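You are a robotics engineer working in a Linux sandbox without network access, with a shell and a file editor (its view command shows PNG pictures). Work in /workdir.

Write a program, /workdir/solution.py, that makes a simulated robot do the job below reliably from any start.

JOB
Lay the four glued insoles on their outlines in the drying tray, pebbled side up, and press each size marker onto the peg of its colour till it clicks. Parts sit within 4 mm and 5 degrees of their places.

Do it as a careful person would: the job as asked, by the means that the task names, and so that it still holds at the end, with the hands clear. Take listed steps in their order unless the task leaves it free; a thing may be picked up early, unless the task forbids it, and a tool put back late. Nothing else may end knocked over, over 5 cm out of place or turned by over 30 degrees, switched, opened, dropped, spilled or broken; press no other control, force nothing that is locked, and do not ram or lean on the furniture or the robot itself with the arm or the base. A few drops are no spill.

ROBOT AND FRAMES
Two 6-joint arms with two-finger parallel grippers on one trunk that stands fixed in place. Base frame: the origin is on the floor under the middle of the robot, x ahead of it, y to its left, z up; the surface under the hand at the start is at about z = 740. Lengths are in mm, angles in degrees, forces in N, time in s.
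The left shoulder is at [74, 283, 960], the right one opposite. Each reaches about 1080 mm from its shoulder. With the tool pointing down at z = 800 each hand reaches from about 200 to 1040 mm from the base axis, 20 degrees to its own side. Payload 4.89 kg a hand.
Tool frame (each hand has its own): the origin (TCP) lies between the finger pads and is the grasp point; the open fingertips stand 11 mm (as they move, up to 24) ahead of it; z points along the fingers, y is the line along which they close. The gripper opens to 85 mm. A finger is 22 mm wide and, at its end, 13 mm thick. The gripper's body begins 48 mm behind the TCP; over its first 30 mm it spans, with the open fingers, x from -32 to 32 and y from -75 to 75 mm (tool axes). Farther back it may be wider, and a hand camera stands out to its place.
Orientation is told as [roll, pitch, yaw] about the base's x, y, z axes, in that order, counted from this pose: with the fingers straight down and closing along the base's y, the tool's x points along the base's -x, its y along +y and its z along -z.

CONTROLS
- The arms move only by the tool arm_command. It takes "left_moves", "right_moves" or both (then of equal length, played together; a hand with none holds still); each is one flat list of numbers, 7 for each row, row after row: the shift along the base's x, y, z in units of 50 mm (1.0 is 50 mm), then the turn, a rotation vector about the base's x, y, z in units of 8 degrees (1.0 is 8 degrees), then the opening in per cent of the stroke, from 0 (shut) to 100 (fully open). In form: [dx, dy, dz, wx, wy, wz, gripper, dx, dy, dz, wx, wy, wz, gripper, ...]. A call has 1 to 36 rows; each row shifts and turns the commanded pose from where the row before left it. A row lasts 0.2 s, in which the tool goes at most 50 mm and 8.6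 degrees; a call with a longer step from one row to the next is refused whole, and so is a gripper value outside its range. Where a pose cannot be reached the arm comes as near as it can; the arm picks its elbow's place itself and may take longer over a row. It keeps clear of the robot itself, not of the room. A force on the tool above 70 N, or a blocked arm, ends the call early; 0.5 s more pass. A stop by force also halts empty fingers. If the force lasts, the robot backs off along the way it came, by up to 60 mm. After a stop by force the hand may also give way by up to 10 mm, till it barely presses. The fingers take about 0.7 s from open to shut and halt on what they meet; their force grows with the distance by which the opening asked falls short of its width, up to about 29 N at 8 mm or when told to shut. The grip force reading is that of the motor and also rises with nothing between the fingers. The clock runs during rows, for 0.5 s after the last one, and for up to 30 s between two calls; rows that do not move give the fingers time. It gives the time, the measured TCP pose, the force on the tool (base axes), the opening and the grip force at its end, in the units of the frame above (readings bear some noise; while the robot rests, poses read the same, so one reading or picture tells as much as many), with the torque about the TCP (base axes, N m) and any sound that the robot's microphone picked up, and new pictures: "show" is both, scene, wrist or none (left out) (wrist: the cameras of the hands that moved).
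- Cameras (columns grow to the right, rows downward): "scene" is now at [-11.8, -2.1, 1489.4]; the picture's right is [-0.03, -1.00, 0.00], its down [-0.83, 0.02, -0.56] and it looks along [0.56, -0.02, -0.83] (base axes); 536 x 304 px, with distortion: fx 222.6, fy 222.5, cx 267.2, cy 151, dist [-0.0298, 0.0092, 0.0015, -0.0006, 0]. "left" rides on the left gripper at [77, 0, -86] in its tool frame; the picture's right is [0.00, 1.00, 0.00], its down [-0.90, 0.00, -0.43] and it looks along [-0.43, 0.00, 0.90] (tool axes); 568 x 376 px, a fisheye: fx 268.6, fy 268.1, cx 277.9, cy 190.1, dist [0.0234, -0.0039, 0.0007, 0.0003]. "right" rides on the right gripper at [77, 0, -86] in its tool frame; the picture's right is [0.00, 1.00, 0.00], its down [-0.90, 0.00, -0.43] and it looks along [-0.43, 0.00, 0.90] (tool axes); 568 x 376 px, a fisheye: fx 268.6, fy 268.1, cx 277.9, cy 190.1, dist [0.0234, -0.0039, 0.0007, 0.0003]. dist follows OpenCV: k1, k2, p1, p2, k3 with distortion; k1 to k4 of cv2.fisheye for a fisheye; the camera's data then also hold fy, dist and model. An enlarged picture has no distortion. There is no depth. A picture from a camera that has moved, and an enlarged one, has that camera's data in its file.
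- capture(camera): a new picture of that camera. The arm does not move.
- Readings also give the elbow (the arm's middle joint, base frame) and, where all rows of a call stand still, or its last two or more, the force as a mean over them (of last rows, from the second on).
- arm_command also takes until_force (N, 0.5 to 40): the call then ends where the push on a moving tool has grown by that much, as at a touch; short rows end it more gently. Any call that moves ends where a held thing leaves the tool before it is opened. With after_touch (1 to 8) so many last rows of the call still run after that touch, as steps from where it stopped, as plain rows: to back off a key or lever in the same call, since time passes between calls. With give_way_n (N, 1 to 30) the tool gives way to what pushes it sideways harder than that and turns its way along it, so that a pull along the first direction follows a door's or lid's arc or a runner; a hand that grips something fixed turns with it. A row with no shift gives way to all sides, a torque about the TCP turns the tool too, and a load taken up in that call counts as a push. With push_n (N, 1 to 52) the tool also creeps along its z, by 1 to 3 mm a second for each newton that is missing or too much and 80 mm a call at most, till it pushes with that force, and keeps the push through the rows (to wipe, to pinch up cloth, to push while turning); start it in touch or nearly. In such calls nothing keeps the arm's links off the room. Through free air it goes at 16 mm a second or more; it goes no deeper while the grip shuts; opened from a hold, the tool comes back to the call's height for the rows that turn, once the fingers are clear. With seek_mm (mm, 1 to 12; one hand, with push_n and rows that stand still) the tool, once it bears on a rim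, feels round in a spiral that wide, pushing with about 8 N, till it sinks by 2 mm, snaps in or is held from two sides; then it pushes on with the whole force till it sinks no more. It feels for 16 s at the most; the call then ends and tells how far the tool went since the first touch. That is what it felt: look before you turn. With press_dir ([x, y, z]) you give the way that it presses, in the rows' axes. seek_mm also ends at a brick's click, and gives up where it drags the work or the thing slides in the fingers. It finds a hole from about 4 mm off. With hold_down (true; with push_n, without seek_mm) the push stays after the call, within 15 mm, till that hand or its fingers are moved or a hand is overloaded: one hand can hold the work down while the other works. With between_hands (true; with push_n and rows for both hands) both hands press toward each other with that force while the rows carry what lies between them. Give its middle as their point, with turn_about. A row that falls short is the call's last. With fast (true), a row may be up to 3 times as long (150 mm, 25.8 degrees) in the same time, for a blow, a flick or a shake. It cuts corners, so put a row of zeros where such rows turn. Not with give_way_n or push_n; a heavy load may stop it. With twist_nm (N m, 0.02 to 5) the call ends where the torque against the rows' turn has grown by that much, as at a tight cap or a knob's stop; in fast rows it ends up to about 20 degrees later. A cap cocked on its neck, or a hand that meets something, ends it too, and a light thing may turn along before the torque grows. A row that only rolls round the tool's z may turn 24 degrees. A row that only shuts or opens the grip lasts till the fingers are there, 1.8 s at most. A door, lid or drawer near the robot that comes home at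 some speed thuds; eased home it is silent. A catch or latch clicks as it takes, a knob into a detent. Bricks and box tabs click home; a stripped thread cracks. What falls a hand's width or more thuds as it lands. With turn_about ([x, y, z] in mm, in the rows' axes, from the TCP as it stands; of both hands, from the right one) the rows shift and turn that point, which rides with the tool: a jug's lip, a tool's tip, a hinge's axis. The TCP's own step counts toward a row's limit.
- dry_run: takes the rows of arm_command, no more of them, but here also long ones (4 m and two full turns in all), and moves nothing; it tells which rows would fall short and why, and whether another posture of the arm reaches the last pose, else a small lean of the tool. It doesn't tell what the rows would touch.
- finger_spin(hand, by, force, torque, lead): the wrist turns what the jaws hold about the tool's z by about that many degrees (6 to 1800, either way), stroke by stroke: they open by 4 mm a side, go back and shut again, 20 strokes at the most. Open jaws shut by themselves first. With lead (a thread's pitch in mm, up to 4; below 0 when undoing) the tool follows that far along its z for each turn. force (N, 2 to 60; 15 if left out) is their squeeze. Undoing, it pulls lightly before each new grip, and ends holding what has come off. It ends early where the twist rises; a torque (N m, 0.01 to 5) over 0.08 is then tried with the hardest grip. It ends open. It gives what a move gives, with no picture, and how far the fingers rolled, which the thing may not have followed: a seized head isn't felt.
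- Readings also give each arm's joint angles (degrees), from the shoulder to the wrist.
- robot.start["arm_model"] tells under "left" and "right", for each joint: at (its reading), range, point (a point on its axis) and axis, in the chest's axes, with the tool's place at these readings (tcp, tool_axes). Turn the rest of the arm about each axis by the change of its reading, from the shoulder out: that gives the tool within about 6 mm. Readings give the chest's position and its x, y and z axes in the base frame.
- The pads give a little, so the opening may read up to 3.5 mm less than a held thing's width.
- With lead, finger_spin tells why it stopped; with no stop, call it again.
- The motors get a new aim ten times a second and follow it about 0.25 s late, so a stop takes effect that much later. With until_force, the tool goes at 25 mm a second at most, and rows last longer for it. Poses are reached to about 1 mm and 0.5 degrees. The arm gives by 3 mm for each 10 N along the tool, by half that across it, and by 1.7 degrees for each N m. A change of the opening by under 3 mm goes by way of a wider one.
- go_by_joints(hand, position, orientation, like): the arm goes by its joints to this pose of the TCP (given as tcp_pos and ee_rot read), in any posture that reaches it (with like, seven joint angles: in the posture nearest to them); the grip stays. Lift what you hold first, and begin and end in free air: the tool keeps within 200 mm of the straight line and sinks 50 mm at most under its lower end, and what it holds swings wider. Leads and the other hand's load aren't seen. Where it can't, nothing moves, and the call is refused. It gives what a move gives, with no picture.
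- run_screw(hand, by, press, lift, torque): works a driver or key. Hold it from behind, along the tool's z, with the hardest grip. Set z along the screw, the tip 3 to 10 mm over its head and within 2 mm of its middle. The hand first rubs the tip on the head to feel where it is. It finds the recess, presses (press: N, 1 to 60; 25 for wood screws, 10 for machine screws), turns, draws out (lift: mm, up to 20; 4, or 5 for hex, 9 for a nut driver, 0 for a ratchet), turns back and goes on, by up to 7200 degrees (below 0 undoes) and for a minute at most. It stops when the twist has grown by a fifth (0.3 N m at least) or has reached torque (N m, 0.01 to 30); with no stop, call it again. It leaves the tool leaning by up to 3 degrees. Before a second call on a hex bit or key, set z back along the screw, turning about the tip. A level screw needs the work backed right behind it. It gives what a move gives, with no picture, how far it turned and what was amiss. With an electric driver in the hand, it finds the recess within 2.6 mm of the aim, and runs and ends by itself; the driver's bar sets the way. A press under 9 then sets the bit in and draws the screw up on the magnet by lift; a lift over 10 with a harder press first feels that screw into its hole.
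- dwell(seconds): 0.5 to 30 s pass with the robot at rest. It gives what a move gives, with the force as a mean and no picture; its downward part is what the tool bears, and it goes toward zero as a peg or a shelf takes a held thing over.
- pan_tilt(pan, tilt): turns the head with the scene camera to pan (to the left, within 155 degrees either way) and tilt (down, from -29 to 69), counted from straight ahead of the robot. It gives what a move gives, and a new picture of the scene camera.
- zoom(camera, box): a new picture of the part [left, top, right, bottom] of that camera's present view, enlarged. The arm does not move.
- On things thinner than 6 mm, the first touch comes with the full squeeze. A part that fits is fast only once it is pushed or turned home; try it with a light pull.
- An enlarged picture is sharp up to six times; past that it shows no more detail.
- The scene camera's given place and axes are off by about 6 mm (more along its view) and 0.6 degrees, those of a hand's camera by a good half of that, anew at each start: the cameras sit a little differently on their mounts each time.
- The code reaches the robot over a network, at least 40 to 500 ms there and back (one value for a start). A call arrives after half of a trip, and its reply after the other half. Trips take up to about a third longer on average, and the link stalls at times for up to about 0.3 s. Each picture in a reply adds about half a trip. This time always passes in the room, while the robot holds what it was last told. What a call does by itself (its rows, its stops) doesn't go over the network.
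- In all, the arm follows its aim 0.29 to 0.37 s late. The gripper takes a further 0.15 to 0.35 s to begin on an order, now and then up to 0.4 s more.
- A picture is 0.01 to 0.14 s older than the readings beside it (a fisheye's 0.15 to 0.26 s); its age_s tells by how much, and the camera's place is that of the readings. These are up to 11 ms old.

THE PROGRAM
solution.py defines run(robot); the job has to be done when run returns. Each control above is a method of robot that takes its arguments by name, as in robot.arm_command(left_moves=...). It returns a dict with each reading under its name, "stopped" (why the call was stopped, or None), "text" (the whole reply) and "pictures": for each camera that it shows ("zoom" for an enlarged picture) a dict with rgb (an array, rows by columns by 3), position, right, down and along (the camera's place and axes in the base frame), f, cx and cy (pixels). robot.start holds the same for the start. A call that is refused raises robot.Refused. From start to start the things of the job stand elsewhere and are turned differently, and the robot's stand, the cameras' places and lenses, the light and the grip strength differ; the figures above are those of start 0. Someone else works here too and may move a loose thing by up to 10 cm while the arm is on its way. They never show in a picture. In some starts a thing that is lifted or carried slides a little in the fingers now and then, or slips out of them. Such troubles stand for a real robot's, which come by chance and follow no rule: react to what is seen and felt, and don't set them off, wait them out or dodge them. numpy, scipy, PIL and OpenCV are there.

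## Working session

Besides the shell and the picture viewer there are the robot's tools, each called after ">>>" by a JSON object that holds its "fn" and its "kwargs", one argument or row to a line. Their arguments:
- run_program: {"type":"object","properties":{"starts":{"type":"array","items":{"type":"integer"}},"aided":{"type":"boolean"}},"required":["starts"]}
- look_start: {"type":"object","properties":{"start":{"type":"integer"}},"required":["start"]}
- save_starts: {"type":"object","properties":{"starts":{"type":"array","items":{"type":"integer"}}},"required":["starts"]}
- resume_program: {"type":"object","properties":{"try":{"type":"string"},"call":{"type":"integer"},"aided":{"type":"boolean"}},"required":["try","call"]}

Start 0 reads:
t: 0.0
left_tcp_pos: [677.9, 346.5, 1033.4]
left_ee_rot: [0.0, 0.0, 0.0]
left_wrist_force: [-0.1, 0.1, -0.3]
left_wrist_torque: [-0.03, -0.02, -0.02]
left_opening: 85.2
left_grip_force: 0.0
left_joint angles: [-5.7, 17.3, 0.0, 86.1, 103.4, 90.0, -5.7]
left_elbow: [181.9, 426.4, 1365.3]
right_tcp_pos: [542.0, -144.0, 995.6]
right_ee_rot: [0.0, 0.0, 0.0]
right_wrist_force: [-0.1, 0.1, 0.1]
right_wrist_torque: [-0.02, 0.04, -0.02]
right_opening: 85.5
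right_grip_force: 0.0
right_joint angles: [15.9, 9.9, 0.0, 101.2, 111.1, 90.0, 15.9]
right_elbow: [128.7, -392.9, 1377.3]
chest position: [0.1, -0.0, 960.2]
chest axes: [[1.0, 0.0, 0.0], [0.0, 1.0, 0.0], [0.0, 0.0, 1.0]]
head pan, tilt: [-1.6, 56.1]
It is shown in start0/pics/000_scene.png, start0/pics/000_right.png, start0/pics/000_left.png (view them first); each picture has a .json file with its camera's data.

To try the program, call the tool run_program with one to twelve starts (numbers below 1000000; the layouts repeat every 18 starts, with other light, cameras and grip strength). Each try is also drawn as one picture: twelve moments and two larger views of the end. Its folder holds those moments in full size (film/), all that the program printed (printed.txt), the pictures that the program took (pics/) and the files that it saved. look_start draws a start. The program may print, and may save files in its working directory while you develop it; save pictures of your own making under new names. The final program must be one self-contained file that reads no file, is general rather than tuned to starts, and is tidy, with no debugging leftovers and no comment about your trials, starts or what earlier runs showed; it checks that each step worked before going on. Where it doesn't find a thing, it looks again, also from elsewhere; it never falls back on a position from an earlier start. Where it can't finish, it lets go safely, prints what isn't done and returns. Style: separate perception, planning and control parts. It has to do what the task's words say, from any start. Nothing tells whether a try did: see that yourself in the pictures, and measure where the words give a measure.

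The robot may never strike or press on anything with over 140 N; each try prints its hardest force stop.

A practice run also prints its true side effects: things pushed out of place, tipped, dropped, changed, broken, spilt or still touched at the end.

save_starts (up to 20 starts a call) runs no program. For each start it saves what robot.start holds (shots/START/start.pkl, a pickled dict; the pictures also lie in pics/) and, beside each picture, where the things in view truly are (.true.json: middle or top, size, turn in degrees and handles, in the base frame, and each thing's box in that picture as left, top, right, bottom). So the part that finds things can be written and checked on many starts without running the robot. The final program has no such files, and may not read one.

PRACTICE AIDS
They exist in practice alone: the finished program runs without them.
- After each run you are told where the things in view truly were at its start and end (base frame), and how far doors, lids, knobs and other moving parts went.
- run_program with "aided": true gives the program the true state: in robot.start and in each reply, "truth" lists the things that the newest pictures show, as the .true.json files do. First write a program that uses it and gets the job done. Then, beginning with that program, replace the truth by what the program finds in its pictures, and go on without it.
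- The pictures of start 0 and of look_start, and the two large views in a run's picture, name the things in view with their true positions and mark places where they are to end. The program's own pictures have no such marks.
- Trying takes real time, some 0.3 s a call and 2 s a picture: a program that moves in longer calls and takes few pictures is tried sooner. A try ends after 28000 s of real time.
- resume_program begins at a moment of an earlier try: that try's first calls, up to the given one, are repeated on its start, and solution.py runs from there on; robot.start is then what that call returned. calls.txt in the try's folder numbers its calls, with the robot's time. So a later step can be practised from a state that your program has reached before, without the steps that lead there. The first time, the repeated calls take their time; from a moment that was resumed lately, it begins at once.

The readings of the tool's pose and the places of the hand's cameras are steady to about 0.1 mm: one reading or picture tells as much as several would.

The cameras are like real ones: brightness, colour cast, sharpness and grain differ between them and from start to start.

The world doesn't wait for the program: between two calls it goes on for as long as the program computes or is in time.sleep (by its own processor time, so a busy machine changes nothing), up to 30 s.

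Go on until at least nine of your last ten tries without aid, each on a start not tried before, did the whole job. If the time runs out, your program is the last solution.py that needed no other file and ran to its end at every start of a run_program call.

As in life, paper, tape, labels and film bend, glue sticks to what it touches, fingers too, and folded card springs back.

```bash
cd /workdir; ls -laR . | head -60; cat start0/pics/*.json; nproc; python3 -V
```

```text
.:
total 16
drwxr-xr-x  4 agent agent 4096 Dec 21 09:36 .
drwxr-xr-x 22 root  root  4096 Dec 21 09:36 ..
drwxr-xr-x  2 agent agent 4096 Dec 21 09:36 pics
drwxr-xr-x  3 agent agent 4096 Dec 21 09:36 start0

./pics:
total 8
drwxr-xr-x 2 agent agent 4096 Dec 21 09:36 .
drwxr-xr-x 4 agent agent 4096 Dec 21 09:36 ..

./start0:
total 12
drwxr-xr-x 3 agent agent 4096 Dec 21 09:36 .
drwxr-xr-x 4 agent agent 4096 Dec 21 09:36 ..
drwxr-xr-x 2 agent agent 4096 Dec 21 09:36 pics

./start0/pics:
total 896
drwxr-xr-x 2 agent agent   4096 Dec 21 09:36 .
drwxr-xr-x 3 agent agent   4096 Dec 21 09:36 ..
-rw-r--r-- 1 agent agent    271 Jan  1  1970 000_left.json
-rw-r--r-- 1 agent agent 302531 Jan  1  1970 000_left.png
-rw-r--r-- 1 agent agent    271 Jan  1  1970 000_right.json
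-rw-r--r-- 1 agent agent 336362 Jan  1  1970 000_right.png
-rw-r--r-- 1 agent agent    274 Jan  1  1970 000_scene.json
-rw-r--r-- 1 agent agent 253007 Jan  1  1970 000_scene.png
{"position": [601.1, 346.6, 1118.7], "right": [0.0007, 1.0, -0.0004], "down": [0.9031, -0.0005, 0.4295], "along": [0.4295, -0.0007, -0.9031], "f": 268.6, "cx": 277.9, "cy": 190.1, "fy": 268.1, "dist": [0.0234, -0.0039, 0.0007, 0.0003], "model": "fisheye", "age_s": 0.184}{"position": [465.3, -144.0, 1081.1], "right": [0.0005, 1.0, 0.0002], "down": [0.9032, -0.0005, 0.4294], "along": [0.4294, -0.0001, -0.9032], "f": 268.6, "cx": 277.9, "cy": 190.1, "fy": 268.1, "dist": [0.0234, -0.0039, 0.0007, 0.0003], "model": "fisheye", "age_s": 0.241}{"position": [-11.8, -2.1, 1489.4], "right": [-0.0284, -0.9996, 0.0], "down": [-0.8295, 0.0235, -0.558], "along": [0.5578, -0.0158, -0.8298], "f": 222.6, "cx": 267.2, "cy": 151.0, "fy": 222.5, "dist": [-0.0298, 0.0092, 0.0015, -0.0006, 0], "model": "radial", "age_s": 0.047}2
Python 3.13.15
```

View /workdir/start0/pics/000_scene.png

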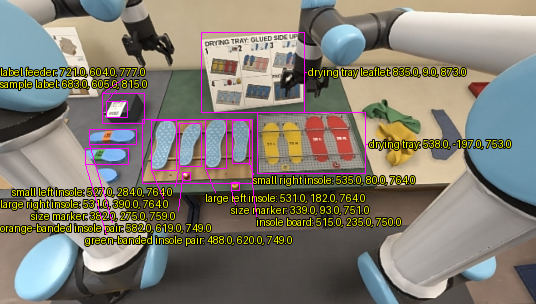

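View /workdir/start0/pics/000_right.png

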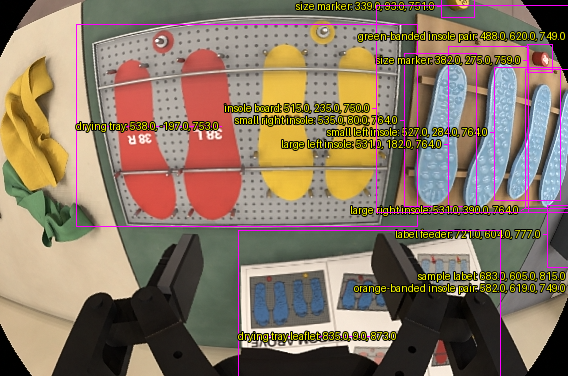

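View /workdir/start0/pics/000_left.png

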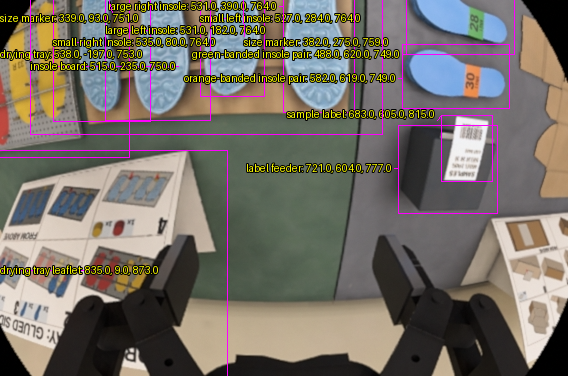

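>>> {"fn": "save_starts", "kwargs": {
  "starts": [0,1,2,3,4,5,6,7,8,9,10,11,12,13,14,15,16,17]
}}

```text
shots/0: start.pkl, pics/000_scene.true.json, pics/000_right.true.json, pics/000_left.true.json
shots/1: start.pkl, pics/000_scene.true.json, pics/000_right.true.json, pics/000_left.true.json
shots/2: start.pkl, pics/000_scene.true.json, pics/000_right.true.json, pics/000_left.true.json
shots/3: start.pkl, pics/000_scene.true.json, pics/000_right.true.json, pics/000_left.true.json
shots/4: start.pkl, pics/000_scene.true.json, pics/000_right.true.json, pics/000_left.true.json
shots/5: start.pkl, pics/000_scene.true.json, pics/000_right.true.json, pics/000_left.true.json
shots/6: start.pkl, pics/000_scene.true.json, pics/000_right.true.json, pics/000_left.true.json
shots/7: start.pkl, pics/000_scene.true.json, pics/000_right.true.json, pics/000_left.true.json
shots/8: start.pkl, pics/000_scene.true.json, pics/000_right.true.json, pics/000_left.true.json
shots/9: start.pkl, pics/000_scene.true.json, pics/000_right.true.json, pics/000_left.true.json
shots/10: start.pkl, pics/000_scene.true.json, pics/000_right.true.json, pics/000_left.true.json
shots/11: start.pkl, pics/000_scene.true.json, pics/000_right.true.json, pics/000_left.true.json
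shots/12: start.pkl, pics/000_scene.true.json, pics/000_right.true.json, pics/000_left.true.json
shots/13: start.pkl, pics/000_scene.true.json, pics/000_right.true.json, pics/000_left.true.json
shots/14: start.pkl, pics/000_scene.true.json, pics/000_right.true.json, pics/000_left.true.json
shots/15: start.pkl, pics/000_scene.true.json, pics/000_right.true.json, pics/000_left.true.json
shots/16: start.pkl, pics/000_scene.true.json, pics/000_right.true.json, pics/000_left.true.json
shots/17: start.pkl, pics/000_scene.true.json, pics/000_right.true.json, pics/000_left.true.json
```

>>> {"fn": "look_start", "kwargs": {
  "start": 1
}}

```text
t: 0.0
left_tcp_pos: [686.9, 314.3, 1050.6]
left_ee_rot: [0.0, 0.0, 0.0]
left_wrist_force: [-0.4, 0.2, -0.2]
left_wrist_torque: [0.0, 0.0, 0.0]
left_opening: 85.2
left_grip_force: 0.0
left_joint angles: [-2.6, 18.6, 0.0, 81.7, 100.3, 90.0, -2.6]
left_elbow: [195.8, 416.7, 1363.9]
right_tcp_pos: [544.3, -253.2, 1065.9]
right_ee_rot: [0.0, 0.0, 0.0]
right_wrist_force: [-0.8, -0.6, -0.3]
right_wrist_torque: [-0.02, 0.0, 0.01]
right_opening: 85.2
right_grip_force: 0.0
right_joint angles: [3.8, 1.4, 0.0, 100.0, 101.3, 90.0, 3.8]
right_elbow: [71.5, -412.6, 1383.8]
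chest position: [0.0, 0.2, 960.1]
chest axes: [[1.0, 0.0, 0.0], [0.0, 1.0, 0.0], [0.0, 0.0, 1.0]]
head pan, tilt: [-6.2, 53.7]
pictures: runs/002_start1/pics/000_scene.png, runs/002_start1/pics/000_right.png, runs/002_start1/pics/000_left.png
```

```bash
cd /workdir; cat shots/0/pics/000_scene.true.json; echo; python3 -c "
import pickle
s=pickle.load(open('shots/0/start.pkl','rb'))
for k,v in s.items():
    if k=='pictures':
        for c,p in v.items(): print(c,{a:(b if a!='rgb' else b.shape) for a,b in p.items()})
    else: print(k,repr(v))
"; ls shots/0/pics; python3 -c "import cv2,scipy,numpy;print(cv2.__version__,scipy.__version__,numpy.__version__)"; pip list 2>/dev/null
```

```text
{"time_s": 0.0, "things": [{"name": "drying tray", "centre": [538.0, -197.0, 753.0], "size": [410.0, 290.0, 27.0], "yaw": -89.0, "tilt": 0, "foot_top_z": [740.0, 767.0], "box": [257, 112, 365, 173]}, {"name": "small left insole", "centre": [527.0, 284.0, 764.0], "size": [71.0, 210.0, 9.0], "yaw": -92.0, "tilt": 0, "foot_top_z": [760.0, 769.0], "box": [179, 123, 201, 166]}, {"name": "small right insole", "centre": [535.0, 80.0, 764.0], "size": [71.0, 210.0, 9.0], "yaw": -91.0, "tilt": 0, "foot_top_z": [760.0, 769.0], "box": [232, 120, 249, 163]}, {"name": "large left insole", "centre": [531.0, 182.0, 764.0], "size": [82.0, 242.0, 9.0], "yaw": -88.0, "tilt": 0, "foot_top_z": [760.0, 769.0], "box": [205, 119, 226, 168]}, {"name": "large right insole", "centre": [531.0, 390.0, 764.0], "size": [82.0, 242.0, 9.0], "yaw": -89.0, "tilt": 0, "foot_top_z": [760.0, 769.0], "box": [151, 120, 176, 170]}, {"name": "size marker", "centre": [339.0, 93.0, 751.0], "size": [24.0, 24.0, 22.0], "yaw": -127.0, "tilt": 0, "foot_top_z": [740.0, 762.0], "box": [231, 182, 239, 190]}, {"name": "size marker", "centre":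 [382.0, 275.0, 759.0], "size": [24.0, 24.0, 22.0], "yaw": 70.0, "tilt": 0, "foot_top_z": [748.0, 770.0], "box": [182, 172, 190, 180]}, {"name": "sample label", "centre": [683.0, 605.0, 815.0], "size": [60.0, 90.0, 0.0], "yaw": -90.0, "tilt": 0, "foot_top_z": [814.0, 816.0], "box": [106, 101, 127, 117]}, {"name": "insole board", "centre": [515.0, 235.0, 750.0], "size": [410.0, 290.0, 20.0], "yaw": -90.0, "tilt": 0, "foot_top_z": [740.0, 760.0], "box": [142, 119, 252, 183]}, {"name": "label feeder", "centre": [721.0, 604.0, 777.0], "size": [120.0, 118.0, 75.0], "yaw": -90.0, "tilt": 0, "foot_top_z": [740.0, 815.0], "box": [102, 93, 144, 123]}, {"name": "drying tray leaflet", "centre": [835.0, 9.0, 873.0], "size": [420.0, 193.0, 265.0], "yaw": -83.0, "tilt": 0, "foot_top_z": [740.0, 1005.0], "box": [201, 32, 304, 112]}, {"name": "orange-banded insole pair", "centre": [582.0, 619.0, 749.0], "size": [65.0, 191.0, 18.0], "yaw": -178.0, "tilt": 0, "foot_top_z": [740.0, 758.0], "box": [89, 129, 136, 144]}, {"name": "green-banded insole pair", "centre": [488.0, 620.0, 749.0], "size": [61.0, 179.0, 18.0], "yaw": 178.0, "tilt": 0, "foot_top_z": [740.0, 758.0], "box": [85, 148, 128, 164]}]}
stopped None
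text 't: 0.0\nleft_tcp_pos: [677.9, 346.5, 1033.4]\nleft_ee_rot: [0.0, 0.0, 0.0]\nleft_wrist_force: [-0.1, 0.1, -0.3]\nleft_wrist_torque: [-0.03, -0.02, -0.02]\nleft_opening: 85.2\nleft_grip_force: 0.0\nleft_joint angles: [-5.7, 17.3, 0.0, 86.1, 103.4, 90.0, -5.7]\nleft_elbow: [181.9, 426.4, 1365.3]\nright_tcp_pos: [542.0, -144.0, 995.6]\nright_ee_rot: [0.0, 0.0, 0.0]\nright_wrist_force: [-0.1, 0.1, 0.1]\nright_wrist_torque: [-0.02, 0.04, -0.02]\nright_opening: 85.5\nright_grip_force: 0.0\nright_joint angles: [15.9, 9.9, 0.0, 101.2, 111.1, 90.0, 15.9]\nright_elbow: [128.7, -392.9, 1377.3]\nchest position: [0.1, -0.0, 960.2]\nchest axes: [[1.0, 0.0, 0.0], [0.0, 1.0, 0.0], [0.0, 0.0, 1.0]]\nhead pan, tilt: [-1.6, 56.1]'
t 0.0
left_tcp_pos [677.9, 346.5, 1033.4]
left_ee_rot [0.0, 0.0, 0.0]
left_wrist_force [-0.1, 0.1, -0.3]
left_wrist_torque [-0.03, -0.02, -0.02]
left_opening 85.2
left_grip_force 0.0
left_joint angles [-5.7, 17.3, 0.0, 86.1, 103.4, 90.0, -5.7]
left_elbow [181.9, 426.4, 1365.3]
right_tcp_pos [542.0, -144.0, 995.6]
right_ee_rot [0.0, 0.0, 0.0]
right_wrist_force [-0.1, 0.1, 0.1]
right_wrist_torque [-0.02, 0.04, -0.02]
right_opening 85.5
right_grip_force 0.0
right_joint angles [15.9, 9.9, 0.0, 101.2, 111.1, 90.0, 15.9]
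right_elbow [128.7, -392.9, 1377.3]
chest position [0.1, -0.0, 960.2]
chest axes [[1.0, 0.0, 0.0], [0.0, 1.0, 0.0], [0.0, 0.0, 1.0]]
head pan, tilt [-1.6, 56.1]
scene {'position': array([ -11.8,   -2.1, 1489.4]), 'right': array([-0.0284, -0.9996,  0.    ]), 'down': array([-0.8295,  0.0235, -0.558 ]), 'along': array([ 0.5578, -0.0158, -0.8298]), 'f': 222.6, 'cx': 267.2, 'cy': 151.0, 'fy': 222.5, 'dist': array([-0.0298,  0.0092,  0.0015, -0.0006,  0.    ]), 'model': 'radial', 'age_s': 0.047, 'rgb': (304, 536, 3)}
right {'position': array([ 465.3, -144. , 1081.1]), 'right': array([5.e-04, 1.e+00, 2.e-04]), 'down': array([ 9.032e-01, -5.000e-04,  4.294e-01]), 'along': array([ 4.294e-01, -1.000e-04, -9.032e-01]), 'f': 268.6, 'cx': 277.9, 'cy': 190.1, 'fy': 268.1, 'dist': array([ 0.0234, -0.0039,  0.0007,  0.0003]), 'model': 'fisheye', 'age_s': 0.241, 'rgb': (376, 568, 3)}
left {'position': array([ 601.1,  346.6, 1118.7]), 'right': array([ 7.e-04,  1.e+00, -4.e-04]), 'down': array([ 9.031e-01, -5.000e-04,  4.295e-01]), 'along': array([ 4.295e-01, -7.000e-04, -9.031e-01]), 'f': 268.6, 'cx': 277.9, 'cy': 190.1, 'fy': 268.1, 'dist': array([ 0.0234, -0.0039,  0.0007,  0.0003]), 'model': 'fisheye', 'age_s': 0.184, 'rgb': (376, 568, 3)}
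arm_model {'left': {'at': [-5.66, 17.28, 0.0, 86.07, 103.36, 89.98, -5.67], 'range': [[-170.0, 170.0], [-95.0, 112.0], [0.0, 0.0], [2.0, 164.0], [-66.0, 273.0], [-170.0, 170.0], [-175.0, 175.0]], 'point': [[60.0, 420.0, 0.0], [73.6, 282.7, 0.0], [73.6, 282.7, 0.0], [186.3, 425.5, 405.8], [565.8, 463.1, 315.3], [578.4, 336.8, 315.3], [677.9, 346.6, 215.3]], 'axis': [[0.0, 0.0, -1.0], [-0.0987, 0.9951, 0.0], [0.0, 0.0, 0.0], [-0.0987, 0.9951, 0.0], [0.0987, -0.9951, 0.0], [0.9951, 0.0987, 0.0001], [-0.0002, 0.0003, 1.0]], 'slides': [False, False, False, False, False, False, False], 'tcp': [677.9, 346.6, 73.3], 'tool_axes': [[-1.0, 0.0, -0.0002], [0.0, 1.0, -0.0003], [0.0002, -0.0003, -1.0]]}, 'right': {'at': [15.86, 9.92, 0.0, 101.17, 111.09, 90.0, 15.86], 'range': [[-170.0, 170.0], [-95.0, 112.0], [0.0, 0.0], [2.0, 164.0], [-66.0, 273.0], [-170.0, 170.0], [-175.0, 175.0]], 'point': [[60.0, -420.0, 0.0], [22.3, -287.3, 0.0], [22.3, -287.3, 0.0], [128.5, -393.3, 418.6], [480.3, -293.3, 277.6], [445.6, -171.1, 277.6], [541.8, -143.8, 177.6]], 'axis': [[0.0, 0.0, 1.0], [-0.2733, 0.9619, 0.0], [0.0, 0.0, 0.0], [-0.2733, 0.9619, 0.0], [0.2733, -0.9619, 0.0], [-0.9619, -0.2733, -0.0001], [0.0001, 0.0001, -1.0]], 'slides': [False, False, False, False, False, False, False], 'tcp': [541.8, -143.8, 35.6], 'tool_axes': [[-1.0, -0.0001, -0.0001], [-0.0001, 1.0, 0.0001], [0.0001, 0.0001, -1.0]]}}
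000_left.json
000_left.png
000_left.true.json
000_right.json
000_right.png
000_right.true.json
000_scene.json
000_scene.png
000_scene.true.json
4.12.0 1.16.1 2.3.5
```

View /workdir/runs/002_start1/pics/000_scene.png

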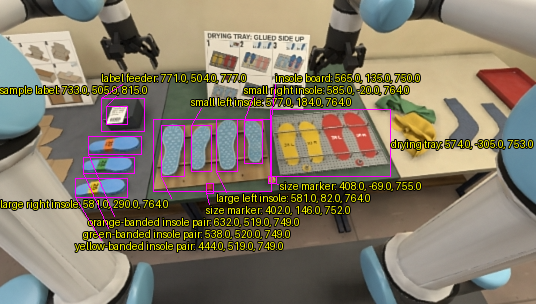

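```bash
cd /workdir; cat > t1.py <<'E'
import json,pickle,numpy as np,cv2
ims=[]
for s in range(18):
    T={}
    for c in ['scene','left','right']:
        for t in json.load(open(f'shots/{s}/pics/000_{c}.true.json'))['things']:
            T[(t['name'],tuple(t['centre']))]=t
    st=pickle.load(open(f'shots/{s}/start.pkl','rb'))
    print('---',s,st['left_tcp_pos'],st['right_tcp_pos'],st['head pan, tilt'],st['pictures']['scene']['position'])
    for k,t in T.items():
        if 'band' in k[0] or 'label' in k[0]: continue
        print('  ',t['name'],t['centre'],t['size'],t['yaw'],t['tilt'],t['foot_top_z'],{a:b for a,b in t.items() if a not in('name','centre','size','yaw','tilt','foot_top_z','box')} or '')
    ims.append(st['pictures']['scene']['rgb'])
print([i.shape for i in ims])
for j in range(2):
    m=np.vstack([np.hstack([cv2.resize(i,(536,304)) for i in ims[j*9+r*3:j*9+r*3+3]]) for r in range(3)])
    cv2.imwrite(f'pics/all{j}.png',m[...,::-1])
E
python3 t1.py
```

```text
--- 0 [677.9, 346.5, 1033.4] [542.0, -144.0, 995.6] [-1.6, 56.1] [ -11.8   -2.1 1489.4]
   drying tray [538.0, -197.0, 753.0] [410.0, 290.0, 27.0] -89.0 0 [740.0, 767.0] 
   small left insole [527.0, 284.0, 764.0] [71.0, 210.0, 9.0] -92.0 0 [760.0, 769.0] 
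   small right insole [535.0, 80.0, 764.0] [71.0, 210.0, 9.0] -91.0 0 [760.0, 769.0] 
   large left insole [531.0, 182.0, 764.0] [82.0, 242.0, 9.0] -88.0 0 [760.0, 769.0] 
   large right insole [531.0, 390.0, 764.0] [82.0, 242.0, 9.0] -89.0 0 [760.0, 769.0] 
   size marker [339.0, 93.0, 751.0] [24.0, 24.0, 22.0] -127.0 0 [740.0, 762.0] 
   size marker [382.0, 275.0, 759.0] [24.0, 24.0, 22.0] 70.0 0 [748.0, 770.0] 
   insole board [515.0, 235.0, 750.0] [410.0, 290.0, 20.0] -90.0 0 [740.0, 760.0] 
   drying tray leaflet [835.0, 9.0, 873.0] [420.0, 193.0, 265.0] -83.0 0 [740.0, 1005.0] 
--- 1 [686.9, 314.3, 1050.6] [544.3, -253.2, 1065.9] [-6.2, 53.7] [  -9.5   -8.3 1492.5]
   drying tray [574.0, -305.0, 753.0] [410.0, 290.0, 27.0] -90.0 0 [740.0, 767.0] 
   small left insole [577.0, 184.0, 764.0] [71.0, 210.0, 9.0] -92.0 0 [760.0, 769.0] 
   small right insole [585.0, -20.0, 764.0] [71.0, 210.0, 9.0] -91.0 0 [760.0, 769.0] 
   large left insole [581.0, 82.0, 764.0] [82.0, 242.0, 9.0] -88.0 0 [760.0, 769.0] 
   large right insole [581.0, 290.0, 764.0] [82.0, 242.0, 9.0] -89.0 0 [760.0, 769.0] 
   size marker [408.0, -69.0, 755.0] [24.0, 24.0, 22.0] -167.0 24 [739.0, 771.0] 
   size marker [402.0, 146.0, 752.0] [24.0, 24.0, 22.0] -91.0 88 [735.0, 769.0] 
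   insole board [565.0, 135.0, 750.0] [410.0, 290.0, 20.0] -90.0 0 [740.0, 760.0] 
--- 2 [624.0, 164.4, 1063.8] [709.8, -319.6, 991.9] [-12.3, 52.0] [  -9.1  -16.8 1494.9]
   drying tray [587.0, -344.0, 753.0] [410.0, 290.0, 27.0] -90.0 0 [740.0, 767.0] 
   small left insole [577.0, 134.0, 764.0] [71.0, 210.0, 9.0] -92.0 0 [760.0, 769.0] 
   small right insole [585.0, -70.0, 764.0] [71.0, 210.0, 9.0] -91.0 0 [760.0, 769.0] 
   large left insole [581.0, 32.0, 764.0] [82.0, 242.0, 9.0] -88.0 0 [760.0, 769.0] 
   large right insole [581.0, 240.0, 764.0] [82.0, 242.0, 9.0] -89.0 0 [760.0, 769.0] 
   size marker [404.0, 1.0, 751.0] [24.0, 24.0, 22.0] 95.0 0 [740.0, 762.0] 
   size marker [421.0, 261.0, 759.0] [24.0, 24.0, 22.0] 107.0 0 [748.0, 770.0] 
   drying tray leaflet [868.0, -117.0, 873.0] [420.0, 193.0, 265.0] -94.0 0 [740.0, 1005.0] 
   insole board [565.0, 85.0, 750.0] [410.0, 290.0, 20.0] -90.0 0 [740.0, 760.0] 
--- 3 [549.2, 113.1, 1009.0] [587.8, -353.0, 1013.0] [-16.1, 56.9] [ -15.6  -20.3 1488.3]
   drying tray [469.0, -348.0, 753.0] [410.0, 290.0, 27.0] -90.0 0 [740.0, 767.0] 
   small left insole [477.0, 134.0, 764.0] [71.0, 210.0, 9.0] -92.0 0 [760.0, 769.0] 
   small right insole [485.0, -70.0, 764.0] [71.0, 210.0, 9.0] -91.0 0 [760.0, 769.0] 
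   large left insole [481.0, 32.0, 764.0] [82.0, 242.0, 9.0] -88.0 0 [760.0, 769.0] 
   large right insole [481.0, 240.0, 764.0] [82.0, 242.0, 9.0] -89.0 0 [760.0, 769.0] 
   size marker [308.0, -28.0, 755.0] [24.0, 24.0, 22.0] 138.0 23 [738.0, 771.0] 
   size marker [328.0, 244.0, 759.0] [24.0, 24.0, 22.0] -117.0 0 [748.0, 770.0] 
   insole board [465.0, 85.0, 750.0] [410.0, 290.0, 20.0] -90.0 0 [740.0, 760.0] 
   drying tray leaflet [768.0, -89.0, 873.0] [420.0, 193.0, 265.0] -90.0 0 [740.0, 1005.0] 
--- 4 [592.4, 152.7, 1032.0] [666.5, -373.2, 1051.3] [-9.9, 61.5] [ -19.3  -11.6 1482.7]
   drying tray [412.0, -258.0, 753.0] [410.0, 290.0, 27.0] -90.0 0 [740.0, 767.0] 
   small left insole [427.0, 234.0, 764.0] [71.0, 210.0, 9.0] -92.0 0 [760.0, 769.0] 
   small right insole [435.0, 30.0, 764.0] [71.0, 210.0, 9.0] -91.0 0 [760.0, 769.0] 
   large left insole [431.0, 132.0, 764.0] [82.0, 242.0, 9.0] -88.0 0 [760.0, 769.0] 
   large right insole [431.0, 340.0, 764.0] [82.0, 242.0, 9.0] -89.0 0 [760.0, 769.0] 
   size marker [237.0, 139.0, 751.0] [24.0, 24.0, 22.0] -90.0 0 [740.0, 762.0] 
   size marker [272.0, 35.0, 759.0] [24.0, 24.0, 22.0] 127.0 0 [748.0, 770.0] 
   insole board [415.0, 185.0, 750.0] [410.0, 290.0, 20.0] -90.0 0 [740.0, 760.0] 
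   drying tray leaflet [755.0, -79.0, 873.0] [420.0, 193.0, 265.0] -94.0 0 [740.0, 1005.0] Traceback (most recent call last):
  File "/workdir/t1.py", line 12, in <module>
    print('  ',t['name'],t['centre'],t['size'],t['yaw'],t['tilt'],t['foot_top_z'],{a:b for a,b in t.items() if a not in('name','centre','size','yaw','tilt','foot_top_z','box')} or '')
                                     ~^^^^^^^^
KeyError: 'size'
```

View /workdir/pics/all0.png

```text
The path /workdir/pics/all0.png does not exist. Please provide a valid path.
```

View /workdir/pics/all1.png

```text
The path /workdir/pics/all1.png does not exist. Please provide a valid path.
```

```bash
cd /workdir; sed -i "s/t\['size'\],t\['yaw'\],t\['tilt'\],t\['foot_top_z'\]/t.get('size'),t.get('yaw'),t.get('tilt'),t.get('foot_top_z')/" t1.py; python3 t1.py | tail -n +50 | sed 's/\.0//g'
```

```text
   green buffing cloth [565, -632, 762] None None None None {'corners': [[459, -740, 741], [534, -759, 751], [603, -548, 741], [594, -524, 752]], 'top_z': 814}
--- 5 [696.8, 385.2, 1043.8] [608.5, -271.1, 1017.1] [-2.9, 54.9] [ -10.5   -3.8 1491. ]
   drying tray [542, -251, 753] [410, 290, 27] -88 0 [740, 767] 
   small left insole [577, 234, 764] [71, 210, 9] -92 0 [760, 769] 
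   small right insole [585, 30, 764] [71, 210, 9] -91 0 [760, 769] 
   large left insole [581, 132, 764] [82, 242, 9] -88 0 [760, 769] 
   large right insole [581, 340, 764] [82, 242, 9] -89 0 [760, 769] 
   size marker [389, 72, 751] [24, 24, 22] 23 0 [740, 762] 
   size marker [392, 254, 751] [24, 24, 22] -140 0 [740, 762] 
   insole board [565, 185, 750] [410, 290, 20] -90 0 [740, 760] 
   drying tray leaflet [867, -26, 873] [420, 193, 265] -90 0 [740, 1005] 
   yellow duster [550, -624, 754] None None None None {'corners': [[444, -553, 751], [523, -691, 757], [669, -673, 754], [656, -570, 765]], 'top_z': 783}
--- 6 [667.6, 277.9, 982.1] [658.5, -272.4, 984.6] [-0.8, 53.2] [-8.6000e+00 -1.1000e+00  1.4931e+03]
   drying tray [592, -257, 753] [410, 290, 27] -90 0 [740, 767] 
   small left insole [577, 234, 764] [71, 210, 9] -92 0 [760, 769] 
   small right insole [585, 30, 764] [71, 210, 9] -91 0 [760, 769] 
   large left insole [581, 132, 764] [82, 242, 9] -88 0 [760, 769] 
   large right insole [581, 340, 764] [82, 242, 9] -89 0 [760, 769] 
   size marker [392, 103, 751] [24, 24, 22] 154 0 [740, 762] 
   size marker [402, 6, 751] [24, 24, 22] 38 0 [740, 762] 
   insole board [565, 185, 750] [410, 290, 20] -90 0 [740, 760] 
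   drying tray leaflet [909, -48, 873] [420, 193, 265] -82 0 [740, 1005] 
   green buffing cloth [715, -632, 762] None None None None {'corners': [[608, -740, 741], [683, -759, 751], [753, -549, 741], [744, -524, 752]], 'top_z': 814}
   yellow duster [550, -624, 754] None None None None {'corners': [[444, -553, 751], [523, -691, 757], [669, -673, 754], [656, -570, 765]], 'top_z': 783}
--- 7 [528.6, 186.3, 1049.6] [652, -274.5, 1019.5] [-2.7, 56.3] [ -12.1   -3.5 1489.1]
   drying tray [500, -253, 753] [410, 290, 27] -88 0 [740, 767] 
   small left insole [531, 234, 764] [71, 210, 9] -91 0 [760, 769] 
   small right insole [543, 30, 764] [71, 210, 9] -90 0 [760, 769] 
   large left insole [537, 132, 764] [82, 242, 9] -87 0 [760, 769] 
   large right insole [533, 340, 764] [82, 242, 9] -88 0 [760, 769] 
   size marker [344, 79, 751] [24, 24, 22] -93 0 [740, 762] 
   size marker [409, 19, 759] [24, 24, 22] -166 0 [748, 770] 
   insole board [520, 185, 750] [410, 290, 20] -89 0 [740, 760] 
   drying tray leaflet [858, -74, 873] [420, 193, 265] -84 0 [740, 1005] 
   green buffing cloth [665, -632, 762] None None None None {'corners': [[558, -740, 741], [633, -759, 751], [703, -549, 741], [694, -524, 752]], 'top_z': 814}
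--- 8 [714.5, 235.5, 988.7] [593, -323.6, 1020.6] [-7, 54.9] [ -11.    -9.1 1490.9]
   drying tray [516, -320, 753] [410, 290, 27] -94 0 [740, 767] 
   small left insole [556, 169, 764] [71, 210, 9] -92 0 [760, 769] 
   small right insole [565, -36, 764] [71, 210, 9] -91 0 [760, 769] 
   large left insole [560, 67, 764] [82, 242, 9] -88 0 [760, 769] 
   large right insole [560, 275, 764] [82, 242, 9] -89 0 [760, 769] 
   size marker [415, 200, 759] [24, 24, 22] 154 0 [748, 770] 
   size marker [380, 246, 752] [24, 24, 22] 92 90 [736, 768] 
   insole board [544, 120, 750] [410, 290, 20] -90 0 [740, 760] 
   drying tray leaflet [849, -115, 873] [420, 193, 265] -102 0 [740, 1005] 
   green buffing cloth [665, -682, 762] None None None None {'corners': [[559, -790, 741], [634, -808, 751], [703, -598, 741], [694, -574, 752]], 'top_z': 814}
   yellow duster [501, -674, 754] None None None None {'corners': [[394, -602, 751], [473, -741, 757], [619, -723, 754], [606, -620, 765]], 'top_z': 783}
--- 9 [540.1, 149.7, 991.1] [596.4, -297.1, 983.1] [-11.9, 51.5] [  -8.5  -16.3 1495.6]
   drying tray [617, -346, 753] [410, 290, 27] -90 0 [740, 767] 
   small left insole [627, 134, 764] [71, 210, 9] -92 0 [760, 769] 
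   small right insole [635, -70, 764] [71, 210, 9] -91 0 [760, 769] 
   large left insole [631, 32, 764] [82, 242, 9] -88 0 [760, 769] 
   large right insole [631, 240, 764] [82, 242, 9] -89 0 [760, 769] 
   size marker [445, 264, 751] [24, 24, 22] -114 0 [740, 762] 
   size marker [486, 130, 759] [24, 24, 22] -38 0 [748, 770] 
   insole board [615, 85, 750] [410, 290, 20] -90 0 [740, 760] 
   drying tray leaflet [921, -148, 873] [420, 193, 265] -91 0 [740, 1005] 
--- 10 [724.7, 294.2, 981.9] [640.3, -448.8, 1012.4] [-12.8, 55.5] [ -13.   -16.6 1490.2]
   drying tray [515, -355, 753] [410, 290, 27] -90 0 [740, 767] 
   small left insole [546, 133, 764] [71, 210, 9] -90 0 [760, 769] 
   small right insole [559, -72, 764] [71, 210, 9] -89 0 [760, 769] 
   large left insole [553, 31, 764] [82, 242, 9] -87 0 [760, 769] 
   large right insole [547, 238, 764] [82, 242, 9] -87 0 [760, 769] 
   size marker [344, -10, 751] [24, 24, 22] -130 0 [740, 762] 
   size marker [391, 257, 759] [24, 24, 22] 70 0 [748, 770] 
   insole board [535, 83, 750] [410, 290, 20] -88 0 [740, 760] 
   green buffing cloth [665, -732, 762] None None None None {'corners': [[559, -840, 741], [634, -858, 751], [703, -648, 741], [694, -624, 752]], 'top_z': 814}
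   yellow duster [501, -724, 754] None None None None {'corners': [[394, -652, 751], [473, -791, 757], [619, -773, 754], [606, -670, 765]], 'top_z': 783}
   drying tray leaflet [871, -156, 873] [420, 193, 265] -87 0 [740, 1005] 
--- 11 [592.2, 305.5, 1075.4] [545.9, -127.1, 977.3] [3.3, 56.2] [ -12.     4.3 1489.3]
   drying tray [515, -205, 753] [410, 290, 27] -90 0 [740, 767] 
   small left insole [527, 284, 764] [71, 210, 9] -92 0 [760, 769] 
   small right insole [535, 80, 764] [71, 210, 9] -91 0 [760, 769] 
   large left insole [531, 182, 764] [82, 242, 9] -89 0 [760, 769] 
   large right insole [531, 390, 764] [82, 242, 9] -89 0 [760, 769] 
   size marker [355, 376, 752] [24, 24, 22] -89 90 [738, 766] 
   size marker [342, 223, 751] [24, 24, 22] -118 0 [740, 762] 
   drying tray leaflet [822, 1, 873] [420, 193, 265] -77 0 [740, 1005] 
   insole board [515, 235, 750] [410, 290, 20] -90 0 [740, 760] 
--- 12 [556, 258.4, 1011.3] [582.3, -227.7, 1065.8] [0.1, 52.7] [-8000e+00  2000e-01  1.4939e+03]
   drying tray [595, -246, 753] [410, 290, 27] -90 0 [740, 767] 
   small left insole [577, 234, 764] [71, 210, 9] -92 0 [760, 769] 
   small right insole [585, 30, 764] [71, 210, 9] -91 0 [760, 769] 
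   large left insole [581, 132, 764] [82, 242, 9] -88 0 [760, 769] 
   large right insole [581, 340, 764] [82, 242, 9] -89 0 [760, 769] 
   size marker [401, 144, 751] [24, 24, 22] 134 0 [740, 762] 
   size marker [428, 38, 759] [24, 24, 22] -167 0 [748, 770] 
   insole board [565, 185, 750] [410, 290, 20] -90 0 [740, 760] 
   drying tray leaflet [907, -24, 873] [420, 193, 265] -97 0 [740, 1005] 
--- 13 [508.1, 237.6, 1048.9] [643, -228.2, 995.6] [-4, 54.6] [ -10.4   -5.4 1491.3]
   drying tray [565, -255, 753] [410, 290, 27] -90 0 [740, 767] 
   small left insole [577, 234, 764] [71, 210, 9] -92 0 [760, 769] 
   small right insole [585, 30, 764] [71, 210, 9] -91 0 [760, 769] 
   large left insole [581, 132, 764] [82, 242, 9] -88 0 [760, 769] 
   large right insole [581, 340, 764] [82, 242, 9] -89 0 [760, 769] 
   size marker [438, 38, 759] [24, 24, 22] -168 0 [748, 770] 
   size marker [393, 117, 751] [24, 24, 22] 59 0 [740, 762] 
   insole board [565, 185, 750] [410, 290, 20] -90 0 [740, 760] 
   drying tray leaflet [879, -44, 873] [420, 193, 265] -98 0 [740, 1005] 
--- 14 [646.3, 27.4, 1010.4] [553, -415.7, 1018.1] [-13.4, 55.9] [ -13.6  -17.2 1489.7]
   drying tray [531, -457, 753] [410, 290, 27] 93 0 [740, 767] 
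   small left insole [527, 84, 764] [71, 210, 9] -92 0 [760, 769] 
   small right insole [535, -120, 764] [71, 210, 9] -91 0 [760, 769] 
   large left insole [531, -18, 764] [82, 242, 9] -89 0 [760, 769] 
   large right insole [531, 190, 764] [82, 242, 9] -89 0 [760, 769] 
   size marker [419, -196, 751] [24, 24, 22] 15 0 [740, 762] 
   size marker [357, 133, 755] [24, 24, 22] 45 25 [738, 772] 
   insole board [515, 35, 750] [410, 290, 20] -90 0 [740, 760] 
   drying tray leaflet [832, -219, 873] [420, 193, 265] -94 0 [740, 1005] 
   yellow duster [500, -774, 754] None None None None {'corners': [[394, -703, 751], [473, -841, 757], [619, -823, 754], [606, -720, 765]], 'top_z': 783}
--- 15 [535.7, 165.4, 979.4] [600.6, -315.4, 1044.9] [-12.1, 54.4] [ -11.5  -15.9 1491.7]
   drying tray [574, -347, 753] [410, 290, 27] 90 0 [740, 767] 
   small left insole [591, 149, 764] [71, 210, 9] -91 0 [760, 769] 
   small right insole [602, -55, 764] [71, 210, 9] -90 0 [760, 769] 
   large left insole [596, 47, 764] [82, 242, 9] -88 0 [760, 769] 
   large right insole [594, 255, 764] [82, 242, 9] -88 0 [760, 769] 
   size marker [455, -79, 759] [24, 24, 22] -146 0 [748, 770] 
   size marker [408, 252, 751] [24, 24, 22] 27 0 [740, 762] 
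   insole board [580, 100, 750] [410, 290, 20] -89 0 [740, 760] 
   drying tray leaflet [911, -114, 873] [420, 193, 265] -94 0 [740, 1005] 
--- 16 [612.8, 181.7, 977.2] [518.5, -293.1, 1069.2] [-14, 59.6] [ -18.1  -16.9 1484.9]
   drying tray [436, -352, 753] [410, 290, 27] -87 0 [740, 767] 
   small left insole [427, 134, 764] [71, 210, 9] -92 0 [760, 769] 
   small right insole [435, -70, 764] [71, 210, 9] -91 0 [760, 769] 
   large left insole [431, 32, 764] [82, 242, 9] -88 0 [760, 769] 
   large right insole [431, 240, 764] [82, 242, 9] -89 0 [760, 769] 
   size marker [241, -73, 751] [24, 24, 22] -157 0 [740, 762] 
   size marker [260, 123, 755] [24, 24, 22] 90 27 [740, 770] 
   insole board [415, 85, 750] [410, 290, 20] -90 0 [740, 760] 
   drying tray leaflet [771, -161, 873] [420, 193, 265] -90 0 [740, 1005] 
--- 17 [577.8, 277.3, 1040.7] [512.8, -226.5, 1084.9] [-5.8, 58.2] [ -14.6   -7.3 1486.7]
   drying tray [454, -252, 753] [410, 290, 27] -87 0 [740, 767] 
   small left insole [477, 234, 764] [71, 210, 9] -92 0 [760, 769] 
   small right insole [485, 30, 764] [71, 210, 9] -91 0 [760, 769] 
   large left insole [481, 132, 764] [82, 242, 9] -88 0 [760, 769] 
   large right insole [481, 340, 764] [82, 242, 9] -89 0 [760, 769] 
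   size marker [297, 148, 751] [24, 24, 22] 142 0 [740, 762] 
   size marker [289, 206, 751] [24, 24, 22] 39 0 [740, 762] 
   insole board [465, 185, 750] [410, 290, 20] -90 0 [740, 760] 
   drying tray leaflet [800, -36, 873] [420, 193, 265] -96 0 [740, 1005] 
[(304, 536, 3), (304, 536, 3), (304, 536, 3), (304, 536, 3), (304, 536, 3), (304, 536, 3), (304, 536, 3), (304, 536, 3), (304, 536, 3), (304, 536, 3), (304, 536, 3), (304, 536, 3), (304, 536, 3), (304, 536, 3), (304, 536, 3), (304, 536, 3), (304, 536, 3), (304, 536, 3)]
```

View /workdir/pics/all0.png

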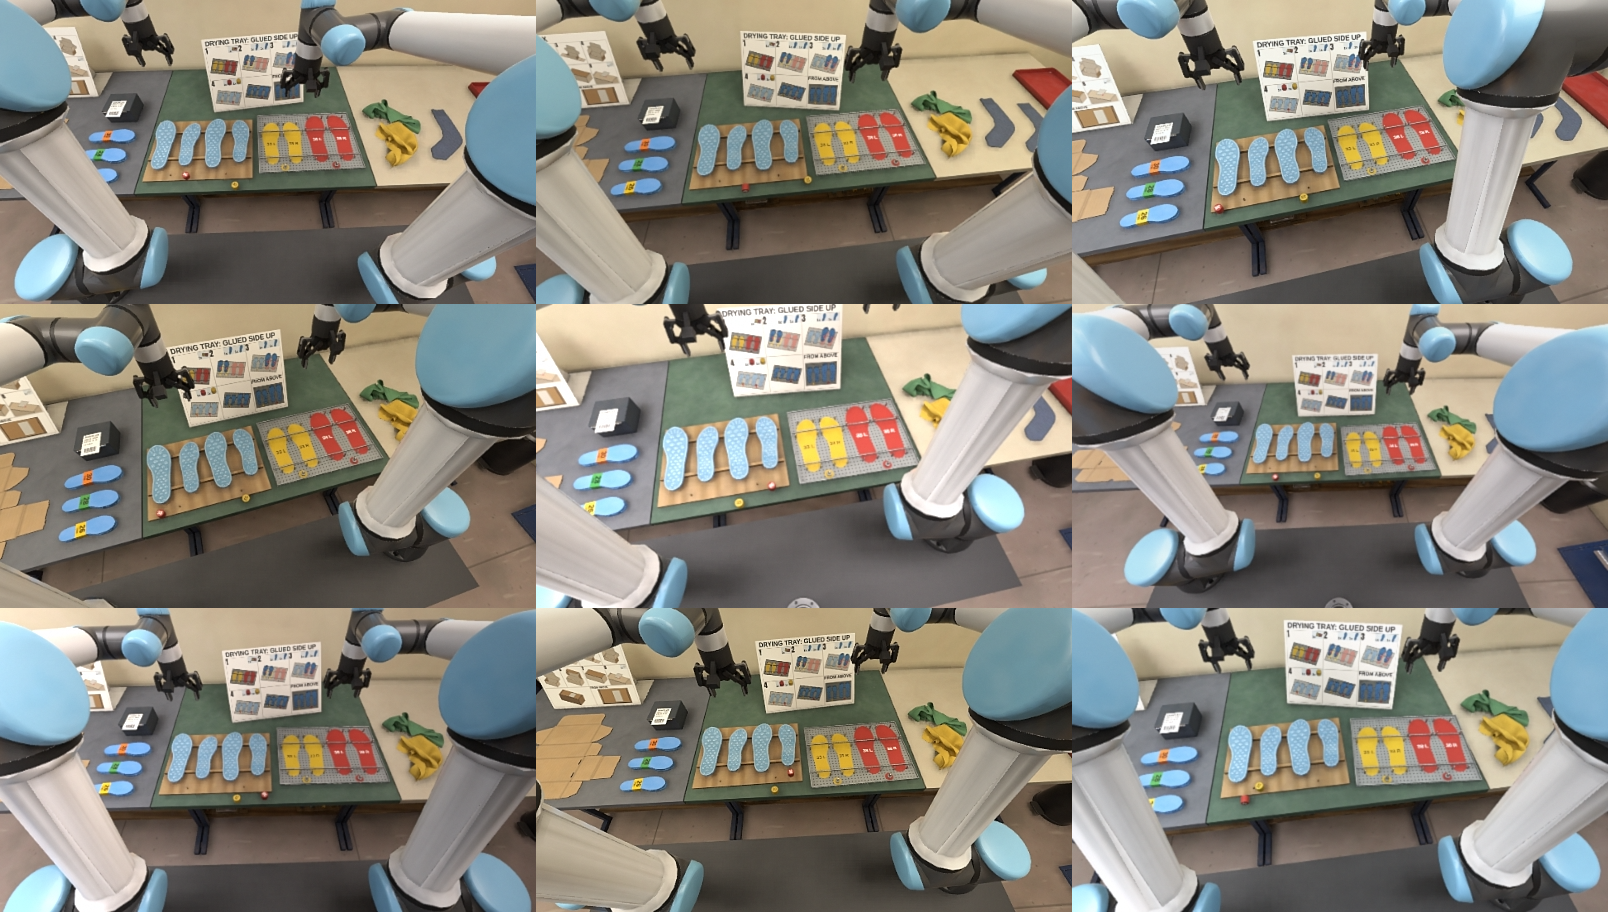

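View /workdir/pics/all1.png

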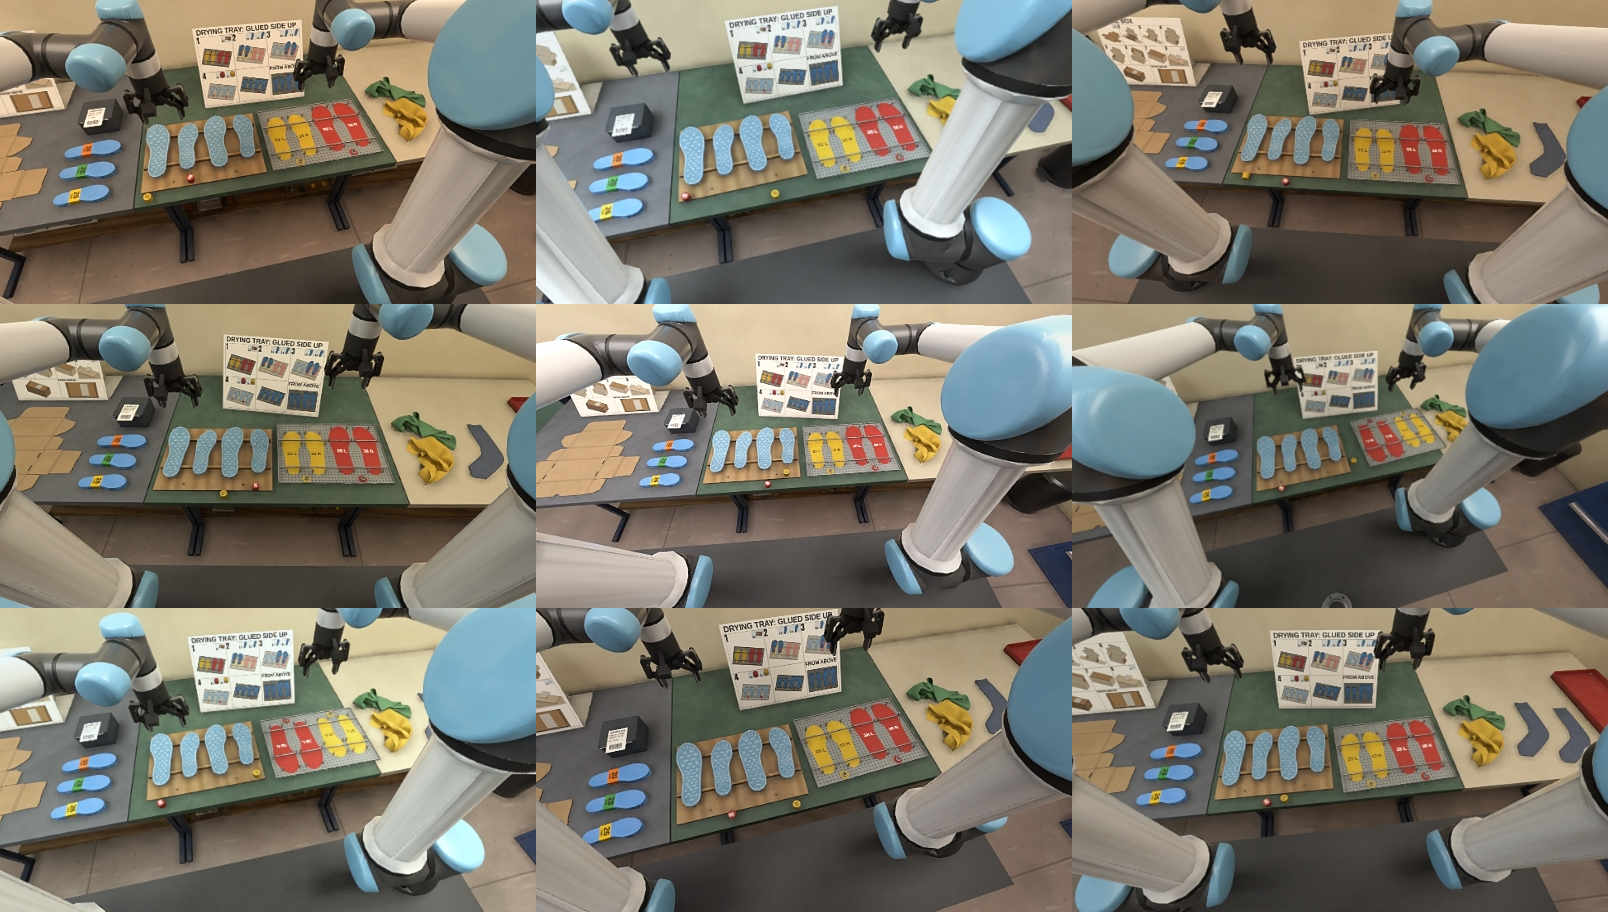

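```bash
cd /workdir; cat > solution.py <<'E'
import numpy as np
def go(robot, r, hand, p, g=100):
    d=np.array(p)-np.array(r[hand+'_tcp_pos']); n=int(np.ceil(np.linalg.norm(d)/40))
    rows=[]
    for i in range(n): rows+=list(d/n/50)+[0,0,0,g]
    rows+=[0,0,0,0,0,0,g]*2
    return robot.arm_command(**{hand+'_moves':[float(v) for v in rows]})
def run(robot):
    r=robot.start
    print(r.keys())
    r=go(robot,r,'right',[540,-330,1000])
    z=robot.zoom(camera='scene',box=[195,25,315,115]); print(z['text'], {k:(v if k!='rgb' else v.shape) for k,v in z['pictures']['zoom'].items()})
    z=robot.zoom(camera='scene',box=[140,110,260,195])
    z=robot.zoom(camera='scene',box=[250,105,370,185])
    r=go(robot,r,'right',[560,-197,960])
    r=robot.capture(camera='right'); print(r['text'])
    z=robot.zoom(camera='right',box=[100,0,460,240]); print(z['text'], {k:(v if k!='rgb' else v.shape) for k,v in z['pictures']['zoom'].items()})
    r=go(robot,robot.dwell(seconds=0.5),'right',[430,-97,830])
    robot.capture(camera='right')
    z=robot.zoom(camera='right',box=[200,30,360,140])
    r=go(robot,r,'left',[560,235,960])
    robot.capture(camera='left')
    z=robot.zoom(camera='left',box=[100,0,460,240])
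    r=go(robot,r,'left',[400,275,830])
    robot.capture(camera='left')
    z=robot.zoom(camera='left',box=[200,60,360,170])
    print(r['text'])
E
```

```text
(no output)
```

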